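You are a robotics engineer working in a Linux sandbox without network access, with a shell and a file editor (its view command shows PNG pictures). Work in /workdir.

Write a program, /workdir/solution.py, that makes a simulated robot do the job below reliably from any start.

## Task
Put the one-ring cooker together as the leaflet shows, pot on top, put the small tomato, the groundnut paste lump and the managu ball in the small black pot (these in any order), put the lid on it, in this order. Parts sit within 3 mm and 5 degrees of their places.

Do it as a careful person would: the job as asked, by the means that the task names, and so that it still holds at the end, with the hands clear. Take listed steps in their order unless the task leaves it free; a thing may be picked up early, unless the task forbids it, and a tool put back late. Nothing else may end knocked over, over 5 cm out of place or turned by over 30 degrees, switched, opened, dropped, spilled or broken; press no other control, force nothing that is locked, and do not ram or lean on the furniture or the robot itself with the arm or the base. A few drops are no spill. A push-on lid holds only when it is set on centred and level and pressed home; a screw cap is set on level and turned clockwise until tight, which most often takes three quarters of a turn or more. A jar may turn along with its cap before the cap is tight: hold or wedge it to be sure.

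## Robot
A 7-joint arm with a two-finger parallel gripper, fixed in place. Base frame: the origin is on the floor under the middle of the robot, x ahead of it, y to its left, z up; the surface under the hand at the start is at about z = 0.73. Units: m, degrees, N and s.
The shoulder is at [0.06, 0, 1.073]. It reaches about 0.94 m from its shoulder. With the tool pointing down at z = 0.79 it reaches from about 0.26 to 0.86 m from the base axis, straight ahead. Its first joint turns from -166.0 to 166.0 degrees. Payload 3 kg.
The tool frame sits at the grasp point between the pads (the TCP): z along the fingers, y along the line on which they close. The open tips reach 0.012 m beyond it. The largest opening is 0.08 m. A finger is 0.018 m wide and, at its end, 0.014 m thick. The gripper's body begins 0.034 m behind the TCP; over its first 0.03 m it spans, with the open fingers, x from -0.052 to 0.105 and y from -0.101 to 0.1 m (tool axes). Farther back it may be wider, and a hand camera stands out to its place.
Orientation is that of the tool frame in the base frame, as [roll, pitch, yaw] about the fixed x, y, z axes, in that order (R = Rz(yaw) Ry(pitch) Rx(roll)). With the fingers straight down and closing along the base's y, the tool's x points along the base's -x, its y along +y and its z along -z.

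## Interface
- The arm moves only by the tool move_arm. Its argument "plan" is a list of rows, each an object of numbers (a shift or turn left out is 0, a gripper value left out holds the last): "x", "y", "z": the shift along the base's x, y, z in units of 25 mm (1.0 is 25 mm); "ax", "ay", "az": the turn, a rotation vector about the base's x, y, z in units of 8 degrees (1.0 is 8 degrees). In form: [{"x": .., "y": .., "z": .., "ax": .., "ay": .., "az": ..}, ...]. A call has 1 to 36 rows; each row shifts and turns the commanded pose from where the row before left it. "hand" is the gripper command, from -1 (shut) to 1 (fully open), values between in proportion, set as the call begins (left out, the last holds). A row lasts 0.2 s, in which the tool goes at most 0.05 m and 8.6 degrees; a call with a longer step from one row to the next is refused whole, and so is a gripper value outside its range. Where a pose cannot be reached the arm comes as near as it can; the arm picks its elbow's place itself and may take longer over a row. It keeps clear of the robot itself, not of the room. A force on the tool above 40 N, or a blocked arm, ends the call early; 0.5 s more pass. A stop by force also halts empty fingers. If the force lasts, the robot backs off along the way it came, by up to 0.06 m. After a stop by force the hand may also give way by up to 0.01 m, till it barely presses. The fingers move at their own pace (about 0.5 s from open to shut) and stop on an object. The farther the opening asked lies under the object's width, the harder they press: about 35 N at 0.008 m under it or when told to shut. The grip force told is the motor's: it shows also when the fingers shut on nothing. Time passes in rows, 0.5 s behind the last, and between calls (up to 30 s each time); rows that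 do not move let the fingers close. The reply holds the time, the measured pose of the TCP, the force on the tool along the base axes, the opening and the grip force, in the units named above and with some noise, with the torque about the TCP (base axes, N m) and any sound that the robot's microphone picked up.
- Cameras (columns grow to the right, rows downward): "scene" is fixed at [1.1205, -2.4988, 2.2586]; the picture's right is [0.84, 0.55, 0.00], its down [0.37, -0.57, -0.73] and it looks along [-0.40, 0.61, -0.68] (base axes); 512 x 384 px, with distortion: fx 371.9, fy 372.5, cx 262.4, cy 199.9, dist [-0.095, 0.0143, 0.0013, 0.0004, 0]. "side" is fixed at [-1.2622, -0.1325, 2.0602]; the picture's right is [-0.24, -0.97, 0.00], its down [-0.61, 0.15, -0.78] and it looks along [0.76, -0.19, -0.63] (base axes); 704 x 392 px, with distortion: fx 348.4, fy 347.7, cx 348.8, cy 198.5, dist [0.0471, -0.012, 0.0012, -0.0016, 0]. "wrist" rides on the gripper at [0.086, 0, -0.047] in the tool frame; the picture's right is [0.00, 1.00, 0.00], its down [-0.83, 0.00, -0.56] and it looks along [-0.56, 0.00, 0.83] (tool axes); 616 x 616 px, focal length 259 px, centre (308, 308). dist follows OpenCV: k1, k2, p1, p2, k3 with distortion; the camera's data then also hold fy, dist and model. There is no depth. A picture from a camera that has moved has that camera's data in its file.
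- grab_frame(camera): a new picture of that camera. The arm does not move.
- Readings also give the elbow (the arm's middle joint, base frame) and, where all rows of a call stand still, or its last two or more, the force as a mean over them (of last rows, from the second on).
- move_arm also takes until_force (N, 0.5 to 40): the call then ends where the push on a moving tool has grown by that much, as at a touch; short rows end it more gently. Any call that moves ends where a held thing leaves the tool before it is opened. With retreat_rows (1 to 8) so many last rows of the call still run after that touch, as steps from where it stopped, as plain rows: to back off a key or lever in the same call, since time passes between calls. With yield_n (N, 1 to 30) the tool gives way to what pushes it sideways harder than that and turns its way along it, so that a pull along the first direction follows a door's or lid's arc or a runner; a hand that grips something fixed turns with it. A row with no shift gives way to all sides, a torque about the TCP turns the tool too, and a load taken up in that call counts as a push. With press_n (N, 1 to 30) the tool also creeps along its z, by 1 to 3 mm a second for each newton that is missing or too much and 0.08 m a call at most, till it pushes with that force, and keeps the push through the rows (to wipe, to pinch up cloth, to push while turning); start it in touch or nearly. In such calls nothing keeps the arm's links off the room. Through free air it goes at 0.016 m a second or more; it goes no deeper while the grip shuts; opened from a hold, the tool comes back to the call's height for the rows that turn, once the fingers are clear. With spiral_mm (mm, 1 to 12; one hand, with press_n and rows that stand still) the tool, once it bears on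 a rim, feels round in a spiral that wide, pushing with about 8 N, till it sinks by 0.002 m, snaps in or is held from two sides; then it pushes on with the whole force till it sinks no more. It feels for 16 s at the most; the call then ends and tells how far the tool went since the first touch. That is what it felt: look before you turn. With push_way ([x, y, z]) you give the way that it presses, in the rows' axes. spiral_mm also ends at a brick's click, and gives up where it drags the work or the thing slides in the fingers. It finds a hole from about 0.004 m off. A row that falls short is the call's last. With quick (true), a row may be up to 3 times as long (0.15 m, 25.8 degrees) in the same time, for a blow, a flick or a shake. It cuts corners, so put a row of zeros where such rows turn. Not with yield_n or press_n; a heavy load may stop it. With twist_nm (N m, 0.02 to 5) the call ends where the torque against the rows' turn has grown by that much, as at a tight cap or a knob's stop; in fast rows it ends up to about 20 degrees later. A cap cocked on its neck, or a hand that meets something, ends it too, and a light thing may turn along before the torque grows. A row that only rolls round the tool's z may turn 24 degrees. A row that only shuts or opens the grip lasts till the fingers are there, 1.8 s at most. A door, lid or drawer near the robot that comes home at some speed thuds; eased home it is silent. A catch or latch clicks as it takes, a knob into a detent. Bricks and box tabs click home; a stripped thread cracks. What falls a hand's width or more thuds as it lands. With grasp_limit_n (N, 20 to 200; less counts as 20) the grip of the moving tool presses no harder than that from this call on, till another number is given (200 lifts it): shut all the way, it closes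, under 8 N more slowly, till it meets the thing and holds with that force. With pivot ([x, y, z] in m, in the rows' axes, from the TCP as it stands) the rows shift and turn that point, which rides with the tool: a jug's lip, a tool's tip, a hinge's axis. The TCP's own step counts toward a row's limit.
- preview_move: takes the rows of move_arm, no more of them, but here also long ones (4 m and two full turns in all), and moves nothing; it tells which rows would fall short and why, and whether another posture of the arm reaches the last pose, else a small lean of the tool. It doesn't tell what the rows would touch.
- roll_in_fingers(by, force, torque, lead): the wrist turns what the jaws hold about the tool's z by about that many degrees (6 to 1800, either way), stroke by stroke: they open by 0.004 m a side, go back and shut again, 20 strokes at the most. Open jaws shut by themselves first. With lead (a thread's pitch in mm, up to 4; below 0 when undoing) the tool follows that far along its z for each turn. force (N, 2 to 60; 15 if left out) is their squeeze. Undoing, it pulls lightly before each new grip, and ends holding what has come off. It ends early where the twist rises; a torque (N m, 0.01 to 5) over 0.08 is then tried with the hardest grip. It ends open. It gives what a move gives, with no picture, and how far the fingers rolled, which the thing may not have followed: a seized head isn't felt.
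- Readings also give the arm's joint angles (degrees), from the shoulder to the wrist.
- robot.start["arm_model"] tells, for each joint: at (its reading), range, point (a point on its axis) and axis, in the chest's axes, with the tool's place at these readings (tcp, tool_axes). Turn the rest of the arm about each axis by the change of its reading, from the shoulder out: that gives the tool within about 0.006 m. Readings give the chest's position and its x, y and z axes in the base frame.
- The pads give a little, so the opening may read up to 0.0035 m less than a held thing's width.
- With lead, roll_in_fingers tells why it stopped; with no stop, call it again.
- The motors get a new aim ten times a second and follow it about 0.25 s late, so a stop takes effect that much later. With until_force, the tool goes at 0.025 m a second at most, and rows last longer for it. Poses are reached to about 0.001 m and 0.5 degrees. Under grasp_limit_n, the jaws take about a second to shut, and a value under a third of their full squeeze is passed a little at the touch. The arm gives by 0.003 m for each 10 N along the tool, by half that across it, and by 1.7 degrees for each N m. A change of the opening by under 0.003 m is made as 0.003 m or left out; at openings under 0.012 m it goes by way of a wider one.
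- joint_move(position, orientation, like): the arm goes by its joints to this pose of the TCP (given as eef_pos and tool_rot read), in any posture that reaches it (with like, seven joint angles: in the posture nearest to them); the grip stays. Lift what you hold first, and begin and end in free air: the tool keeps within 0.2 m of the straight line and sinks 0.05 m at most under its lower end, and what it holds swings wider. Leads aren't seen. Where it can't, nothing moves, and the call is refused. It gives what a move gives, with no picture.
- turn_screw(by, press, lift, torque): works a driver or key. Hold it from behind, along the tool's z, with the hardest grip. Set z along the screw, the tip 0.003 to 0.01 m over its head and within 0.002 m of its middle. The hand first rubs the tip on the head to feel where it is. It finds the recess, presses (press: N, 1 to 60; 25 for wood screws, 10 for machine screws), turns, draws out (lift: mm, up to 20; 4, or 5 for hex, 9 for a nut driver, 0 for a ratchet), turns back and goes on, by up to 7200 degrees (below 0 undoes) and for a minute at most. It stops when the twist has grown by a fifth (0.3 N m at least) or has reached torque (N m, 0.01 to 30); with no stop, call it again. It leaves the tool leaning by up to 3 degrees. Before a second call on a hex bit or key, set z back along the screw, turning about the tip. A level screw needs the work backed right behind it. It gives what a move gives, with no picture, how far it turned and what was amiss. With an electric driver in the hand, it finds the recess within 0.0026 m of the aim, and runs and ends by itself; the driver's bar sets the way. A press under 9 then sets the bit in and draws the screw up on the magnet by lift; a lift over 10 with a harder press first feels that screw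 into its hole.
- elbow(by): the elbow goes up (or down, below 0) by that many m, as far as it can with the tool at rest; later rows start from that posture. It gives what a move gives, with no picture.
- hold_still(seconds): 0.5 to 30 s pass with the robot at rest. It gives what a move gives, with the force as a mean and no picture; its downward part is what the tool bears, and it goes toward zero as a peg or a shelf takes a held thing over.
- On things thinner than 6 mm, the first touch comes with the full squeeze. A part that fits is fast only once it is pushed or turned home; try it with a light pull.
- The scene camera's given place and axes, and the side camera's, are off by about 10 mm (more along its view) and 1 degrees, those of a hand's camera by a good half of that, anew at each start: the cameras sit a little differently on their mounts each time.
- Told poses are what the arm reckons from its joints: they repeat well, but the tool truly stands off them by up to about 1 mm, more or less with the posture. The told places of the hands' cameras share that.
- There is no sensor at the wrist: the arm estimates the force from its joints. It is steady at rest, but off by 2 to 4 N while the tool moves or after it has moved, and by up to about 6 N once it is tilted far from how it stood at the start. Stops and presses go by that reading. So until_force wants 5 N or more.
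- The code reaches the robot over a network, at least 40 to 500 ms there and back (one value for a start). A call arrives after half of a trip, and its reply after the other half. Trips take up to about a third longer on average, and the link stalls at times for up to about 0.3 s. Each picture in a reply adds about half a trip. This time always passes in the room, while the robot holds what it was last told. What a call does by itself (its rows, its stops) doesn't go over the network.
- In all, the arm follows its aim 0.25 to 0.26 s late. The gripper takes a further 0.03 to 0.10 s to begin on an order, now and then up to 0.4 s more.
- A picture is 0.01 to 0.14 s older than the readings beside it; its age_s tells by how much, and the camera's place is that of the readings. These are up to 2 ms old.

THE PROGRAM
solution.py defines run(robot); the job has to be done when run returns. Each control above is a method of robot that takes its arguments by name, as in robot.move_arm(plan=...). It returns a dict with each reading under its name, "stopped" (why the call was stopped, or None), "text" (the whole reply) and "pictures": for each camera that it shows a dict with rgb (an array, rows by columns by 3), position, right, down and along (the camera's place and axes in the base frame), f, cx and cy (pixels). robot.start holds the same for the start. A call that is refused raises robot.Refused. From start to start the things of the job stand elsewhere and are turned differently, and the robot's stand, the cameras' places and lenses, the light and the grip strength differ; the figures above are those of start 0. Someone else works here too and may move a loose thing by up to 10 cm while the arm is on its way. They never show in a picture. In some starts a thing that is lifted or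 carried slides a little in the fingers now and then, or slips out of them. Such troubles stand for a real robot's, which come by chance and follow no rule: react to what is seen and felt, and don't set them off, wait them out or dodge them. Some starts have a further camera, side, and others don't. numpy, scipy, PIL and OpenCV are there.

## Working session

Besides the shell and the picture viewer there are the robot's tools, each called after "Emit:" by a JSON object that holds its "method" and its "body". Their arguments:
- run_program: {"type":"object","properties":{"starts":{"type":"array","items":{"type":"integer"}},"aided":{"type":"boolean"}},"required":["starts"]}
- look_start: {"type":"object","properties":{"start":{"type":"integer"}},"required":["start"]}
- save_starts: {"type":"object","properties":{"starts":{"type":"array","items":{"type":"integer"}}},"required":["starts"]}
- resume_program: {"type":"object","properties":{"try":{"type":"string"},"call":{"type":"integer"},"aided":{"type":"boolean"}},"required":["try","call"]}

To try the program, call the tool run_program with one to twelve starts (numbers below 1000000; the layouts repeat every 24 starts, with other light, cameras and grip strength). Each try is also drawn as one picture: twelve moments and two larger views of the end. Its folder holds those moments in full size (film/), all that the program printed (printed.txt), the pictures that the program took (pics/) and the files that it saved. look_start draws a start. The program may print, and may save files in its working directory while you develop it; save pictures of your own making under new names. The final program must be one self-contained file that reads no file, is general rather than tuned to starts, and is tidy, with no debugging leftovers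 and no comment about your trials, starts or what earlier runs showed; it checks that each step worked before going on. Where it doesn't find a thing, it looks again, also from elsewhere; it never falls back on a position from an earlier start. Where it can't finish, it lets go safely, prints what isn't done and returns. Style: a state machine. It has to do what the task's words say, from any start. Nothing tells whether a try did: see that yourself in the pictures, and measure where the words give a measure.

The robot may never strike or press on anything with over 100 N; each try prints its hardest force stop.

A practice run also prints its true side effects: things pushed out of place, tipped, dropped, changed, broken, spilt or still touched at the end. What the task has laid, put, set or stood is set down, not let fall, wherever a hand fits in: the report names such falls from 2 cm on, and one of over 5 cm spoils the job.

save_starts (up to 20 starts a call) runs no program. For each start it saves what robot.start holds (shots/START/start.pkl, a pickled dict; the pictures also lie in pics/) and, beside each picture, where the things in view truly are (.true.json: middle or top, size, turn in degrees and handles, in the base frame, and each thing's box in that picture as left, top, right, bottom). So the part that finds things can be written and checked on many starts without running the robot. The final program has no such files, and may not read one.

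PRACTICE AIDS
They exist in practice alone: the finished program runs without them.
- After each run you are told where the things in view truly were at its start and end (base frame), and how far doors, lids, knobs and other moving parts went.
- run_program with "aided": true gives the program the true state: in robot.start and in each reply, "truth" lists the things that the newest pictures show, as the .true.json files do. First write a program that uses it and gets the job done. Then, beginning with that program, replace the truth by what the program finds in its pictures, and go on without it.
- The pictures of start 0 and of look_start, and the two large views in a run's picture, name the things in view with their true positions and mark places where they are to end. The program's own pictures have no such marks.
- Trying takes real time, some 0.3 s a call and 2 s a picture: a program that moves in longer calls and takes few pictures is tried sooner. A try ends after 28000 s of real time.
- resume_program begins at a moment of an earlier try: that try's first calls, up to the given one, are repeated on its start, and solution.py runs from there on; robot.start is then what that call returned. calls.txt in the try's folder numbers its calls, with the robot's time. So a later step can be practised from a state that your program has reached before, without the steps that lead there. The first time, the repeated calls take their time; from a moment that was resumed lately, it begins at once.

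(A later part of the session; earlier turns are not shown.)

```bash
cd /workdir; cat src/d_plan.py src/e_arm.py
```

```text
# ------------------------------------------------------------------ room for the hand

class Clutter:
    """Whatever else stands on the table: the space that no picture has shown to be empty."""

    def __init__(self, centre):
        self.sheet = Sheet(centre, 0.7, 0.007)
        self.levels = TABLE + np.arange(0, 0.32, 0.012)
        self.filled = np.ones((self.sheet.size, self.sheet.size, len(self.levels)), bool)
        self.seen = np.zeros(self.filled.shape[:2], bool)

    def carve(self, view, poses):
        """Empties what lies in front of the bare table or above a known thing in this picture."""
        floor = np.where(view.paints['table'] + view.paints['leaf'] > 0.4, 0, np.inf).astype(np.float32)
        for kind, pose in sorted(poses.items(), key=lambda item: item[1].p[2] + item[0].height):
            for corners in (pose(solid) for solid in kind.solids):
                pixels = view.project(corners)
                if pixels.min() > -1e4:
                    hull, top = cv2.convexHull(np.int32(pixels)), corners[:, 2].max()
                    cv2.fillConvexPoly(floor, hull, top)
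                    cv2.polylines(floor, [hull], True, top, 7)
        floor = cv2.dilate(np.where(view.clear > 0, floor, np.inf).astype(np.float32), np.ones((7, 7)))
        i, j, k = np.nonzero(self.filled)
        u, v = np.rint(view.project(np.c_[self.sheet.xy[i, j], self.levels[k]])).astype(int).T
        shown = (u >= 0) & (u < floor.shape[1]) & (v >= 0) & (v < floor.shape[0])
        i, j, k, u, v = (a[shown] for a in (i, j, k, u, v))
        self.filled[i, j, k] = self.levels[k] < floor[v, u]
        self.seen |= sample(view.clear, self.sheet.pixels(view, TABLE)) > 0.99

    def forget(self, poses):
        """Takes the known things, and the blind corners beside them, out of the clutter."""
        for kind, pose in poses.items():
            patch = np.zeros(self.filled.shape[:2], np.uint8)
            cv2.fillConvexPoly(patch, cv2.convexHull(self.sheet.index(pose(kind.points))[:, ::-1].astype(np.int32)), 1)
            near = cv2.distanceTransform(1 - patch, cv2.DIST_L2, 3) * self.sheet.cell < (0.05 if kind in FOODS else 0.025)
            self.filled &= ~(near[..., None] & (self.levels < pose.p[2] + kind.height + 0.04))

    def lean_leaflet(self, cooker):
        """Empties the space over the leaflet, which leans back behind the cooker."""
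        x, y = ((self.sheet.xy - cooker.p[:2]) @ cooker.R[:2, :2]).transpose(2, 0, 1)
        foot = x[self.filled[..., 0] & (x > 0.11) & (abs(y) < 0.18)].min(initial=0.2)
        face = TABLE + 0.02 + LEAFLET_SLOPE * (x - foot)
        self.filled &= ~(((x >= foot) & (abs(y) < 0.28))[..., None] & (self.levels > face[..., None]))

    def table(self):
        """Which cells lie well within the table's edges."""
        table = np.zeros(self.seen.shape, np.uint8)
        bare = cv2.erode(np.uint8(~self.filled[..., 0]), np.ones((3, 3)))
        _, patches, stats, _ = cv2.connectedComponentsWithStats(bare)
        largest = patches == 1 + stats[1:, cv2.CC_STAT_AREA].argmax()
        cv2.fillConvexPoly(table, cv2.convexHull(cv2.findNonZero(np.uint8(largest))), 1)
        return cv2.erode(table & self.seen, np.ones((13, 13)))

    def heights(self):
        """The top of the clutter that stands on the table, for each cell."""
        stack = np.cumprod(self.filled, axis=2).sum(2) * self.table()
        return np.where(stack > 0, self.levels[stack.astype(int) - 1] + 0.006, 0)


def lattice(xs, ys, z, pitch=0.01):
    return np.array(list(product(*(np.linspace(a, b, int((b - a) / pitch) + 2) for a, b in (xs, ys)), [z])))


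HAND_BODY = np.vstack([lattice((-0.022, 0.022), (-0.101, 0.101), -0.034),
                       lattice((0.022, 0.105), (-0.045, 0.045), -0.034),
                       *[lattice((x, x), (-0.101, 0.101), z) for x, z in ((0.034, -0.045), (-0.034, -0.045))],
                       *[lattice((x, x), (-0.101, 0.101), z) for x in (-0.034, 0.034) for z in (-0.075, -0.1)],
                       lattice((-0.052, -0.052), (-0.06, 0.06), -0.055), lattice((0.11, 0.11), (-0.045, 0.045), -0.08),
                       lathe((0.055, -0.11), (0.06, -0.14), (0.06, -0.17), count=16)])
ARM_BALL = lathe((0.018, -0.059), (0.044, -0.044), (0.062, 0), count=10)
FULL_STRETCH = 0.714


def finger_points(opening):
    one = np.vstack([lattice((-0.009, 0.009), (opening / 2, opening / 2 + thick), z, 0.005)
                     for thick, z in ((0.013, 0.012), (0.016, -0.005), (0.022, -0.02), (0.028, -0.034))])
    return np.vstack([one, one * [1, -1, 1]])


def flange_of(tool):
    return tool.p - 0.207 * tool.R[:, 2]


def wrist_of(tool, forearm):
    """The point in which the wrist's axes cross, for a direction of the forearm."""
    return flange_of(tool) - 0.088 * across(forearm, tool.R[:, 2])


def stretch(tool):
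    """How near to the shoulder the wrist can be."""
    return np.linalg.norm(wrist_of(tool, flange_of(tool) - SHOULDER) - SHOULDER)


def posture(tool, lean):
    """The wrist and the forearm's direction, with the elbow leaning by an angle to the right of the top."""
    forearm = flange_of(tool) - SHOULDER
    for _ in range(3):
        wrist = wrist_of(tool, forearm)
        span = np.linalg.norm(wrist - SHOULDER)
        line = (wrist - SHOULDER) / span
        bend = np.arccos(min(1, (span ** 2 + 0.393 ** 2 - 0.327 ** 2) / (2 * span * 0.393))) + 0.212
        forearm = np.cos(bend) * line - np.sin(bend) * turn(lean * line) @ across(UP, line)
    return wrist, forearm


def swivel(tool, elbow):
    """The angle by which the elbow leans to the right of the top of its circle."""
    lean = 0
    for _ in range(3):
        line = posture(tool, lean)[0] - SHOULDER
        top, out = across(UP, line), across(elbow - SHOULDER, line)
        lean = np.degrees(np.arctan2(np.cross(top, out) @ line / np.linalg.norm(line), top @ out))
    return lean


def spin_and_lean(tool):
    """The tool's spin, counted within the last joint's range, and its lean in its own axes."""
    swing = Rotation.align_vectors([tool.R[:, 2]], [-UP])[0].as_matrix()
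    middle = azimuth(tool.p) + 45
    spin = middle + wrap(Pose(tool.p, swing.T @ tool.R @ FINGERS_DOWN).yaw - middle)
    return spin, Rotation.from_matrix(hand_pose(tool.p, spin).R.T @ tool.R).as_rotvec(degrees=True)


def course(tool):
    """A pose as azimuth, radius, height, spin, pitch and roll: what changes evenly on a move."""
    spin, (roll, pitch, _) = spin_and_lean(tool)
    return np.array([azimuth(tool.p), gap(tool.p, SHOULDER), tool.p[2], spin, pitch, roll])


def between(start, end, shares):
    """Poses on the way from one to another, on an arc round the shoulder and drawn in where out of reach."""
    a, b, path = course(start), course(end), []
    for share in shares:
        heading, radius, z, *angles = a + share * (b - a)
        excess = stretch(hand_pose(polar(heading, radius, z), *angles)) - FULL_STRETCH - 0.003
        path.append(hand_pose(polar(heading, radius - 1.1 * max(0, excess), z), *angles))
    return path


def arm_points(tool, leans=(0,)):
    """Points on the underside of the hand's body, the wrist and the forearm, which bulges to the left."""
    middles = [flange_of(tool)]
    for lean in leans:
        wrist, forearm = posture(tool, lean)
        left = np.cross(across(forearm, tool.R[:, 2]), tool.R[:, 2])
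        middles += [wrist + aside * left - back * forearm
                    for aside, back in ((0, 0), (0.045, 0), (0.09, 0), (0.06, 0.1), (0.02, 0.2))]
    return np.vstack([tool(HAND_BODY), *(middle + ARM_BALL for middle in middles)])


class Terrain:
    """The height of everything on the table, swollen by a few margins."""
    MARGINS = (0.003, 0.006, 0.012, 0.021)

    def __init__(self, clutter, poses):
        self.sheet = Sheet(clutter.sheet.xy.mean((0, 1)), 0.7, 0.003)
        cells = tuple(clutter.sheet.index(self.sheet.xy).transpose(2, 0, 1))
        height = np.float32(clutter.heights()[cells])
        for kind, pose in poses.items():
            for corners in (pose(solid) for solid in kind.solids):
                layer = np.zeros_like(height)
                cv2.fillConvexPoly(layer, cv2.convexHull(self.sheet.index(corners)[:, ::-1].astype(np.int32)),
                                   corners[:, 2].max())
                if kind is POT:
                    layer[np.linalg.norm(self.sheet.xy - pose.p[:2], axis=2) < POT_MOUTH] = pose.p[2] + POT_FLOOR
                if kind in FOODS:
                    out = np.linalg.norm(self.sheet.xy - pose.p[:2], axis=2) / kind.radius
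                    layer -= kind.height / 2 * (1 - np.sqrt(1 - np.minimum(out, 1) ** 2))
                np.maximum(height, layer, out=height)
        self.bare = np.uint8(height == 0) & clutter.table()[cells]
        sizes = [2 * round(margin / self.sheet.cell) + 1 for margin in self.MARGINS]
        self.swollen = np.array([cv2.dilate(height, cv2.getStructuringElement(cv2.MORPH_ELLIPSE, (size, size))) + margin
                                 for size, margin in zip(sizes, self.MARGINS)])

    def shortfall(self, points):
        """How far the points would have to rise to keep each margin."""
        i, j = self.sheet.index(points).T
        return (self.swollen[:, i, j] - points[:, 2]).max(1)

    def clearings(self, near):
        """The roomiest places of bare table that are handy to the arm and to a point: [(cost, point)]."""
        room = cv2.distanceTransform(self.bare, cv2.DIST_L2, 3)[::8, ::8] * self.sheet.cell
        points = [np.r_[xy, TABLE] for xy in self.sheet.xy[::8, ::8][room > 0.055]]
        costs = [60 * max(0, 0.09 - space) + 3 * gap(point, near) + 30 * max(0, abs(gap(point, SHOULDER) - 0.62) - 0.16)
                 for point, space in zip(points, room[room > 0.055])]
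        return [(costs[k], points[k]) for k in np.argsort(costs)[:40]]

    def cost(self, tool, opening):
        """How awkward a pose of the hand is; infinite where it is out of reach or touches something."""
        reach = max(stretch(tool), stretch(tool.raised(0.08)))
        twist = abs(wrap(Pose(tool.p, tool.R @ FINGERS_DOWN).yaw - azimuth(tool.p) - 45))
        if reach > FULL_STRETCH or twist > 158:
            return np.inf
        body, tips = self.shortfall(arm_points(tool)) > 0, self.shortfall(tool(finger_points(opening))) > 0
        if body[0] or tips[0] or tool(HAND_BODY)[:, 2].min() < TABLE + 0.012:
            return np.inf
        return body @ (0, 3, 1.5, 0.7) + tips @ (0, 2, 1, 0.4) + max(0, reach - 0.695) * 60 + max(0, twist - 125) * 0.05


# ------------------------------------------------------------------ ways to hold the things

@dataclass
class Grasp:
    """The hand's pose in a thing's frame.

    Once lifted, the thing sags by an angle about the tool's x; with `drag` it is only drawn that way over the table.
    """
    hand: Pose
    opening: float
    cost: float
    sag: float = 0
    drag: np.ndarray = None

    @property
    def grip(self):
        pivot = Pose(np.array([0, 0, -0.022]))
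        return pivot @ Pose(np.zeros(3), turn([self.sag, 0, 0])) @ pivot.inverse() @ self.hand.inverse()


def pinches(contact, lowest, opening, spins, pitches, rolls=(0,)):
    """Grasps with the pads' lower middle on a point of the thing and their tips above `lowest`."""
    for spin, pitch, roll in product(spins, pitches, rolls):
        hand = hand_pose(contact, spin, pitch, roll) @ Pose(np.array([0, 0, -0.005]))
        hand = hand.raised(max(0, lowest - hand(finger_points(opening))[:, 2].min()))
        yield Grasp(hand, opening, 0.025 * abs(pitch) + 0.5 * abs(roll))


def ways_to_hold():
    spins, pitches = range(0, 360, 10), (-15, -8, 0, 8, 15, 22, 29, 36, 43)
    ways = {CROWN: [*pinches((0, 0, 0.0125), 0.007, 0.074, spins, pitches, (-3, 0, 3))],
            CAP: [*pinches((0, 0, 0.0105), 0.005, 0.072, spins, pitches, (-3, 0, 3))],
            LID: [*pinches((0, 0, 0.030), 0.0225, 0.052, spins, pitches)], SUPPORT: [], POT: []}
    for kind in FOODS:
        ways[kind] = [*pinches((0, 0, 0.0175), 0.004, 2 * kind.radius + 0.014, spins, pitches[:7])]
    for kind, middle in zip(UPTURNED, (0.0065, 0.004)):
        steep, flat = (pinches((0, 0, middle), 0.0015, 0.074, spins, each, (-3, 0, 3)) for each in ((43, 50), pitches[:7]))
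        ways[kind] = [*steep, *(Grasp(way.hand, way.opening, way.cost + 8) for way in flat)]
    for side in range(0, 360, 90):
        ways[SUPPORT] += pinches(0.046 * unit(side) + 0.036 * UP, 0, 0.026, (side, side + 180), pitches[1:7])
    for side, camera in product([*range(40, 141, 10), *range(220, 321, 10)], (90, -90)):
        hand = hand_pose(POT_RIM * unit(side) + (POT_HEIGHT - 0.018) * UP, side + camera)
        ways[POT].append(Grasp(hand, 0.03, 0.015 * abs(wrap(side - camera / 90 * 50, 180)), 5.1 * np.sign(camera)))
    return ways


def presses(kind):
    """Poses of the shut hand, in a round thing's frame, with the fingertips on the middle of its top."""
    for spin, pitch, roll in product(range(0, 360, 12), range(-15, 56, 10), (-14, -7, 0, 7, 14)):
        hand = hand_pose((0, 0, 0), spin, pitch, roll)
        tips = hand(finger_points(0))
        lowest = tips[tips[:, 2] < tips[:, 2].min() + 0.002].mean(0)
        if kind is CROWN:  # its top is a hollow, which the tips hook into
            lowest = np.r_[hand([0, 0, 0.012])[:2], tips[:, 2].min() + 0.007]
        yield Grasp(hand.moved(kind.height * UP - lowest), 0, 0.02 * abs(pitch) + 0.1 * abs(roll))


@dataclass
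class Seat:
    """Where a part belongs: centred on its parents, so high above the first one's foot and so turned against it."""
    parents: tuple
    height: float
    yaw: float = 0
    period: float = 0


SEATS = {CROWN: Seat((COOKER,), 0.062, 0, 15), CAP: Seat((CROWN,), 0.014), SUPPORT: Seat((COOKER,), DECK, 0, 90),
         POT: Seat((COOKER, SUPPORT), 0.104, 90, 180), LID: Seat((POT,), 0.072)}
HELD_WIDTH = {CROWN: 0.057, UPTURNED_CROWN: 0.057, CAP: 0.0545, UPTURNED_CAP: 0.0545,
              SUPPORT: 0.0055, POT: 0.005, LID: 0.031}
# For each food: an opening that clears it, the squeeze that holds it, and whether it is firm.
FOOD_HOLD = {TOMATO: (0.0504, 0.9, True), MANAGU: (0.0554, 1.0, True), PASTE: (0.051, 0.8, False)}


def seat(kind, poses, yaw):
    """The pose in which a part belongs that is nearest to the given yaw."""
    place = SEATS[kind]
    base, middle = poses[place.parents[0]], np.mean([poses[parent].p for parent in place.parents], axis=0)
    if place.period:
        yaw += wrap(base.yaw + place.yaw - yaw, place.period)
    return level([*middle[:2], base.p[2] + place.height], yaw)


def release_opening(kind):
    return 2 * kind.radius + 0.006 if kind in FOODS else HELD_WIDTH[kind] + 0.015


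def stands(kind, hand, near, terrain):
    """Poses of the hand that stand an upturned disc on its rim, with room ahead for it to topple: [(cost, pose)].

    If the hand holds it too upright for that, they lay it down where it can be taken better.
    """
    steep, found = hand.tilt < 142, []
    for (cost, point), spin in product(terrain.clearings(near), range(0, 360, 20)):
        disc = level(point, spin)
        if steep:
            tool = hand_pose(point + 0.035 * unit(spin), spin, -30)
            disc = tool @ hand.inverse()
        tool = (disc @ hand).raised(TABLE - disc(kind.points)[:, 2].min())
        found.append((cost + terrain.cost(tool.raised(0.006), release_opening(kind)), tool))
    return found


def landings(kind, hand, poses, terrain):
    """Poses of the hand in which the thing it holds is at its place: [(cost, pose)]."""
    opening = release_opening(kind)
    if kind in UPTURNED:
        return stands(kind, hand, poses[kind].p, terrain)
    if kind not in FOODS:
        tools = [seat(kind, poses, yaw) @ hand for yaw in range(0, 360, SEATS[kind].period or 15)]
        return [(terrain.cost(tool, opening), tool) for tool in tools]
    pot, found = poses[POT], []
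    others = [poses[other].p for other in FOODS if other is not kind and other in poses and in_pot(poses[other], pot)]
    for radius, side, lift in product((0.02, 0.031, 0.035), range(0, 360, 10), (0, 0.014)):
        point = pot.p + radius * unit(side) + (POT_HEIGHT - 0.0305 + lift) * UP
        gaps = np.array([gap(point, other) for other in others])
        crowding = 1000 * np.maximum(0, 0.053 - gaps).sum() + 400 * abs(gaps - 0.056).sum() + 400 * (0.035 - radius)
        for spin in range(side, side + 360, 180 if radius > 0.03 else 90):
            tool = hand_pose(point, spin)
            found.append((crowding + 800 * lift + terrain.cost(tool, opening), tool))
    return found


def looking_at(point, distance, spin, pitch=0.0):
    """The pose of the hand that shows a point in the middle of the picture."""
    aim = hand_pose(point, spin, pitch)
    return aim @ Pose(-CAMERA - distance * np.array([-0.562, 0, 0.827]))


# ------------------------------------------------------------------ the arm

class Arm:
    """Moves the robot between poses and keeps its last readings."""

    def __init__(self, robot):
        self.robot, self.bias, self.misfits = robot, np.zeros(3), []
        self.note(robot.start)
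        camera = camera_pose(robot.start['pictures']['wrist'])
        self.mount = Pose(CAMERA, self.tool.R.T @ camera.R)
        self.align(camera)

    def note(self, reply):
        self.told = Pose(np.array(reply['eef_pos']), Rotation.from_euler('xyz', reply['tool_rot'], degrees=True).as_matrix())
        self.tool, self.elbow = Pose(self.told.p + self.bias, self.told.R), np.array(reply['elbow'])
        self.opening, self.squeeze = reply['opening'], reply['finger_force']
        self.stopped = bool(reply['stopped']) or 'leant on' in reply['text']

    def align(self, camera):
        """Fits the camera's place on the hand and the bias of the arm's readings to how the two have disagreed."""
        self.misfits.append(np.c_[self.told.R, np.eye(3, 2), camera.p - self.told(CAMERA)])
        rows, misfit = np.hsplit(np.vstack(self.misfits), [5])
        offsets = np.linalg.solve(rows.T @ rows + 0.03 * np.eye(5), rows.T @ misfit)[:, 0]
        self.mount.p, self.bias = CAMERA + offsets[:3], np.r_[offsets[3:], 0]

    def follow(self, path, **options):
        """Runs through the poses, one to a row, and comes to rest. False if it was stopped."""
        rows = []
        for before, after in zip([self.tool, *path], path):
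            rotation = Rotation.from_matrix(after.R @ before.R.T).as_rotvec(degrees=True)
            values = [*(after.p - before.p) / 0.025, *rotation / 8]
            rows.append(dict(zip(('x', 'y', 'z', 'ax', 'ay', 'az'), map(float, values))))
        rows += [{}, {}]
        for first in range(0, len(rows), 36):
            self.note(self.robot.move_arm(plan=rows[first:first + 36], **options))
            if self.stopped:
                return False
        return True

    def go(self, *targets, pace=0.04, **options):
        """Goes through the targets, at most `pace` metres to a row. True if it arrived."""
        path = []
        for start, end in zip([self.tool, *targets], targets):
            a, b = course(start), course(end)
            length = np.linalg.norm((b - a)[:3] * [np.radians(max(a[1], b[1])), 1, 1])
            turning = abs(b[3] - a[3]) + np.linalg.norm((b - a)[4:])
            steps = np.ones(int(max(length / pace, turning / 7.5)) + 1)
            if len(steps) > 1 and pace > 0.005:
                steps = np.r_[0.5, steps[1:], 0.5]
            path += between(start, end, np.cumsum(steps) / steps.sum())
        return self.follow(path, **options) and self.near(targets[-1], 0.004, 2.5)

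    def near(self, target, distance, angle):
        return np.linalg.norm(self.tool.p - target.p) < distance and self.tool.angle_to(target) < angle

    def settle(self, target):
        """Takes out what is left of the way to a pose; the joints stick, so whole corrections overshoot."""
        for _ in range(4):
            if self.near(target, 0.0007, 0.6):
                break
            if not self.follow(between(self.tool, target, [0.7])):
                return False
        return self.near(target, 0.002, 1.5)

    def raise_elbow(self):
        """Brings the elbow back to the top of its circle, for which the moves are planned."""
        if abs(swivel(self.tool, self.elbow)) > 12:
            self.note(self.robot.elbow(by=0.2))

    def set_opening(self, width):
        self.note(self.robot.move_arm(plan=[{}] * 3, hand=grip_command(width)))

    def shut(self, force):
        self.note(self.robot.move_arm(plan=[{}] * 8, hand=-1.0, grasp_limit_n=force))

    def drag(self, shift, force):
        """Moves sideways while bearing down with a force."""
        press = {'press_n': force, 'push_way': [0, 0, -1]}
        if self.follow([self.tool] * 2, **press):
            self.go(self.tool.moved(shift), pace=0.0025, until_force=20, **press)

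    def steady_squeeze(self):
        """The grip force as a mean of several readings."""
        return np.mean([self.squeeze, *(self.robot.hold_still(seconds=0.5)['finger_force'] for _ in range(3))])

    def picture(self, lens):
        picture = self.robot.grab_frame(camera='wrist')['pictures']['wrist']
        if not lens.calibrated:
            self.align(camera_pose(picture))
        self.tool = camera_pose(picture) @ self.mount.inverse()
        return View(picture, self.tool, self.opening, lens)


def grip_command(width):
    return float(np.clip(width / 0.04 - 1, -1, 1))
```

```bash
cd /workdir; sed -n 1,300p src/f_job.py
```

```text
# ------------------------------------------------------------------ the job

class State(Enum):
    FIND_COOKER = auto()
    SURVEY = auto()
    CHOOSE = auto()
    SEARCH = auto()
    APPROACH = auto()
    NUDGE = auto()
    GRASP = auto()
    CARRY = auto()
    LINE_UP = auto()
    SET_DOWN = auto()
    TURN_OVER = auto()
    VERIFY = auto()
    RECOVER = auto()
    LOSS = auto()
    FINISH = auto()
    END = auto()


HIGH = TABLE + 0.39
HOVER = 0.05
BARE = ('table', 'leaf')
TIGHT = 5.0
JAW_STEP = 0.00094
VISITS = {State.FIND_COOKER: 2, State.SEARCH: 8, State.APPROACH: 16, State.NUDGE: 4, State.CARRY: 12, State.VERIFY: 5}


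class Job:
    """The state machine. Each state is a method of the same name that returns the next state."""

    def __init__(self, robot):
        self.arm, self.lens = Arm(robot), Lens()
        self.ways = ways_to_hold()
        self.poses, self.clutter = {}, None
        self.done, self.visits = [], Counter()
        self.kind = None    # the thing being worked on
        self.way = None     # how it is to be held
        self.grip = None    # its pose in the tool frame while it is held
        self.origin = None  # the hand's pose where it was taken
        self.goal = None    # the hand's pose where it is to be let go
        self.failed = []    # poses of the hand that the arm did not get to

    def run(self):
        state = State.FIND_COOKER
        while state is not State.END:
            self.visits[state, self.kind] += 1
            if self.visits[state, self.kind] > VISITS.get(state, np.inf):
                state = State.FINISH
            try:
                state = getattr(self, state.name.lower())()
            except self.arm.robot.Refused as refusal:
                print(f'Refused: {refusal}')
                state = State.END if state is State.FINISH else State.FINISH
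        missing = [kind.name for kind in JOB if kind not in self.done]
        print('Not in place: ' + ', '.join(missing) if missing else 'The cooker is built, the pot is filled and covered.')

    # -------------------------------------------------------------- states

    def find_cooker(self):
        self.arm.go(self.arm.tool.raised(max(0, HIGH - self.arm.tool.p[2])), hand=1.0)
        views = []
        for heading in (np.clip(azimuth(self.arm.tool.p), -60, 60), 0, -45, -80, 45, 80):
            if not self.arm.go(hand_pose(polar(heading, 0.45, HIGH), heading)):
                break
            views.append(self.arm.picture(self.lens))
            self.lens.table = table_colour(views)
            if self.lens.table is None:
                continue
            for likeness, pose in spot(views[-1:], COOKER, polar(heading, 0.6, TABLE), 0.5, TABLE, BARE):
                facing_away = level(pose.p, azimuth(pose.p) + wrap(pose.yaw - azimuth(pose.p), 90))
                poses = fit(views[-1:], {COOKER: facing_away}, {COOKER: Leeway((0.02, 0.02, 0.01), (1e-3, 1e-3, 5))}, 0.015)
                if likeness > 0.25 and agreement(views[-1:], COOKER, poses)[0] > 0.75:
                    self.poses = {COOKER: level([*poses[COOKER].p[:2], TABLE], poses[COOKER].yaw)}
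                    return State.SURVEY
        return State.FIND_COOKER

    def survey(self):
        """Looks over the table, calibrates the camera on the cooker and finds everything else."""
        views = self.overview()
        cooker = self.poses[COOKER].p
        for spin in (100, -80):
            if self.arm.go(looking_at(cooker + DECK * UP, 0.25, azimuth(cooker) + spin)):
                views.append(self.arm.picture(self.lens))
        if len(views) < 5:
            return State.FINISH
        self.lens.table = table_colour(views)
        self.poses = fit(views, self.poses, {COOKER: resting(COOKER)}, 0.015, calibrate=True)
        if agreement(views, COOKER, self.poses)[0] < 0.7:
            self.lens.mount = Pose(np.zeros(3))
            return State.FIND_COOKER
        self.lens.calibrated = True
        for view in views:
            view.mask_hand()
        for kind in JOB:
            self.locate(views[:6], kind, self.workplace(), 0.55, anywhere=False)
        rigid = {kind: resting(kind) for kind in self.poses if kind not in FOODS}
        self.poses = fit(views, self.poses, rigid, 0.002, calibrate=True)
        self.clutter = Clutter(self.workplace())
        for view in views:
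            self.clutter.carve(view, self.poses)
        self.clutter.forget(self.poses)
        self.clutter.lean_leaflet(self.poses[COOKER])
        return State.CHOOSE

    def choose(self):
        self.kind, self.failed = next((kind for kind in JOB if kind not in self.done), None), []
        if self.kind is None:
            return State.FINISH
        return State.APPROACH if self.kind in self.poses else State.SEARCH

    def search(self):
        """Looks for the thing round the place where it was last, then all over the table."""
        last = self.poses.pop(self.kind, None)
        if last is not None:
            ground = np.array([*last.p[:2], TABLE + 0.03])
            if self.locate_either_side(self.look_round(ground, 0.33, 3), ground, 0.25):
                return State.APPROACH
        self.arm.go(self.arm.tool.raised(max(0, HIGH - self.arm.tool.p[2])))
        return State.APPROACH if self.locate_either_side(self.overview(), self.workplace(), 0.6) else State.SEARCH

    def approach(self):
        """Comes down over the thing in two steps, and looks each time whether it is still there."""
        if self.kind in FOODS and in_pot(self.poses[self.kind], self.poses[POT]):
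            return State.VERIFY
        self.way = self.plan()
        if self.way is None:
            return State.SEARCH
        for height in (0.10, 0.04):
            before = self.poses[self.kind]
            above = (before @ self.way.hand).raised(height)
            if not self.travel(above, hand=grip_command(self.way.opening)):
                self.failed.append(above)
                return State.RECOVER
            if not self.track([self.look()], self.kind):
                return State.SEARCH
            if gap(before.p, self.poses[self.kind].p) > 0.005 or before.angle_to(self.poses[self.kind]) > 6:
                return State.APPROACH
        if not self.has_room(self.poses[self.kind] @ self.way.hand):
            self.failed.append(above)
            return State.APPROACH
        return State.GRASP if self.way.drag is None else State.NUDGE

    def nudge(self):
        """Draws a thing out of a tight corner with the shut fingertips on its top."""
        pose = self.poses[self.kind]
        hand = pose @ self.way.hand
        if not self.touch_down(hand, 0.01):
            self.failed.append(hand)
            return State.RECOVER
        start = self.arm.tool
        self.arm.drag(self.way.drag, 7)
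        self.poses[self.kind] = pose.moved((self.arm.tool.p - start.p) * [1, 1, 0])
        self.arm.go(self.arm.tool.raised(0.05), pace=0.015)
        return State.APPROACH

    def grasp(self):
        hand = self.poses[self.kind] @ self.way.hand
        if not (self.straddle(hand) and (self.take_gently(hand) if self.kind in FOODS else self.take_firmly())):
            self.failed.append(hand)
            self.arm.set_opening(self.way.opening)
            return State.RECOVER
        self.grip, self.origin = self.way.grip, hand
        return State.CARRY

    def carry(self):
        if not self.arm.go(self.arm.tool.raised(0.02), pace=0.005):
            return State.RECOVER
        cost, landing = self.best_landing(self.grip.inverse(), self.terrain(self.kind), self.arm.tool)
        if cost == np.inf:
            return State.FINISH
        if not (self.travel(landing.raised(HOVER), pace=0.025) and self.has_room(landing)):
            self.failed.append(landing)
            return State.RECOVER
        self.goal = landing
        return State.TURN_OVER if self.kind in UPTURNED else State.LINE_UP

    def line_up(self):
        """Measures the held thing and its place by sight, until the one is over the other."""
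        kind = self.kind
        for _ in range(3):
            view = self.look()
            if not self.still_held(view):
                return State.LOSS
            if kind in FOODS:
                self.measure([view], (COOKER, POT))
                self.goal = self.best_landing(self.grip.inverse(), self.terrain(kind), self.arm.tool)[1]
            else:
                self.measure([view], SEATS[kind].parents)
                self.goal = seat(kind, self.poses, (view.tool @ self.grip).yaw) @ self.grip.inverse()
            if self.goal and self.arm.near(self.goal.raised(HOVER), 0.005, 2):
                break
            if not (self.goal and self.travel(self.goal.raised(HOVER), pace=0.01)):
                return State.RECOVER
        return State.SET_DOWN

    def set_down(self):
        """Lowers the held thing until it is in its place, and lets go."""
        if not (self.lower_food() if self.kind in FOODS else self.lower_part()):
            return State.RECOVER
        self.poses[self.kind], self.grip = self.arm.tool @ self.grip, None
        self.arm.set_opening(max(self.arm.opening + 0.007, release_opening(self.kind)))
        self.arm.go(self.arm.tool.raised(0.03), pace=0.005)
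        self.arm.go(self.arm.tool.raised(0.06))
        return State.VERIFY

    def turn_over(self):
        """Puts an upturned disc down; on its rim it is rolled past upright, so that it topples the right way up."""
        if not self.touch_down(self.goal, 0.012):
            self.failed.append(self.goal)
            return State.RECOVER
        disc, ahead = self.arm.tool @ self.grip, across(self.arm.tool.R[:, 0], UP)
        if disc.tilt > 45:
            self.arm.drag((0.016 + 0.0285 * disc.R[2, 2]) * ahead, 15)
        self.poses[self.kind], self.grip = disc, None
        self.arm.set_opening(release_opening(self.kind))
        self.arm.go(self.arm.tool.raised(0.08), pace=0.01)
        return State.SEARCH

    def verify(self):
        """Measures where the thing has come to rest; what is not in its place is taken again."""
        kind = self.kind
        if kind in FOODS:
            views = self.look_round(self.poses[POT].p + 0.03 * UP, 0.26, 1, pitches=(30, 22))
            self.measure(views, (COOKER, POT))
            for each in [other for other in FOODS if other in self.done] + [kind]:
                inside = self.locate(views, each, self.poses[POT].p, 0.06) and in_pot(self.poses[each], self.poses[POT])
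            if not inside:
                return State.SEARCH
            if not self.seated(POT, 0.0028):
                self.done.remove(POT)
        else:
            views = self.look_round(self.poses[kind].p + kind.height / 2 * UP, 0.13 + kind.radius, 2)
            self.measure(views, SEATS[kind].parents)
            self.poses[kind] = level([*self.poses[kind].p[:2], seat(kind, self.poses, 0).p[2]], self.poses[kind].yaw)
            if not self.track(views, kind):
                return State.SEARCH
            if not self.seated(kind, 0.0018 if self.visits[State.VERIFY, kind] < 3 else 0.0027):
                return State.APPROACH
        self.done.append(kind)
        return State.CHOOSE

    def recover(self):
        """After a move that failed: backs off, and finds out whether the thing is still in the hand."""
        self.arm.go(self.arm.tool.raised(0.04), pace=0.015)
        if self.grip is None:
            return State.APPROACH
        if not self.still_held(self.look()):
            return State.LOSS
        if self.visits[State.SET_DOWN, self.kind]:
            self.track(self.look_round(self.poses[COOKER].p + DECK * UP, 0.33, 2, pitches=(0,)), COOKER)
        return State.CARRY

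    def loss(self):
        """The thing has slipped out of the hand, and is sought from there."""
        self.grip, self.failed = None, []
        self.arm.set_opening(0.08)
        return State.SEARCH

    def finish(self):
        """Puts back what is still held and takes the hand clear."""
        if self.grip is not None:
            if self.travel(self.origin.raised(0.02), pace=0.025):
                self.arm.go(self.origin.raised(-0.002), pace=0.001, until_force=5)
            else:
                self.arm.go(self.arm.tool.raised(TABLE - self.arm.tool.p[2]), pace=0.002, until_force=5)
            self.grip = None
            self.arm.set_opening(release_opening(self.kind))
        self.arm.go(self.arm.tool.raised(max(0, HIGH - 0.07 - self.arm.tool.p[2])))
        heading = azimuth(self.arm.tool.p)
        self.arm.go(hand_pose(polar(heading, 0.45, HIGH), heading + 45))
        return State.END

    # -------------------------------------------------------------- looking

    def workplace(self):
        return self.poses[COOKER]([-0.1, 0, 0])

    def overview(self):
        """Pictures of the table from the robot's side and from above its far part."""
        heading, radius = azimuth(self.poses[COOKER].p), gap(self.poses[COOKER].p, SHOULDER)
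        near = [hand_pose(polar(heading + off, 0.45, HIGH), heading + off) for off in (-33, 0, 33)]
        far = [hand_pose(polar(heading + off, min(radius + 0.04, 0.82), HIGH - 0.06), heading + off + 180, 30)
               for off in (23, 0, -23)]
        return [self.arm.picture(self.lens) for pose in near + far if self.arm.go(pose)]

    def look(self):
        """Takes a picture, and notes from it what is free and whether anything has been moved."""
        view = self.arm.picture(self.lens)
        if self.grip is not None:
            self.poses[self.kind] = self.arm.tool @ self.grip
        for kind in [kind for kind in self.poses if kind is not self.kind and kind not in self.done]:
            share, tried = agreement([view], kind, self.poses)
            if tried > 50 and share < 0.2:
                self.locate([view], kind, self.poses[kind].p, 0.13, anywhere=False)
        self.clutter.carve(view, self.poses)
        return view
```

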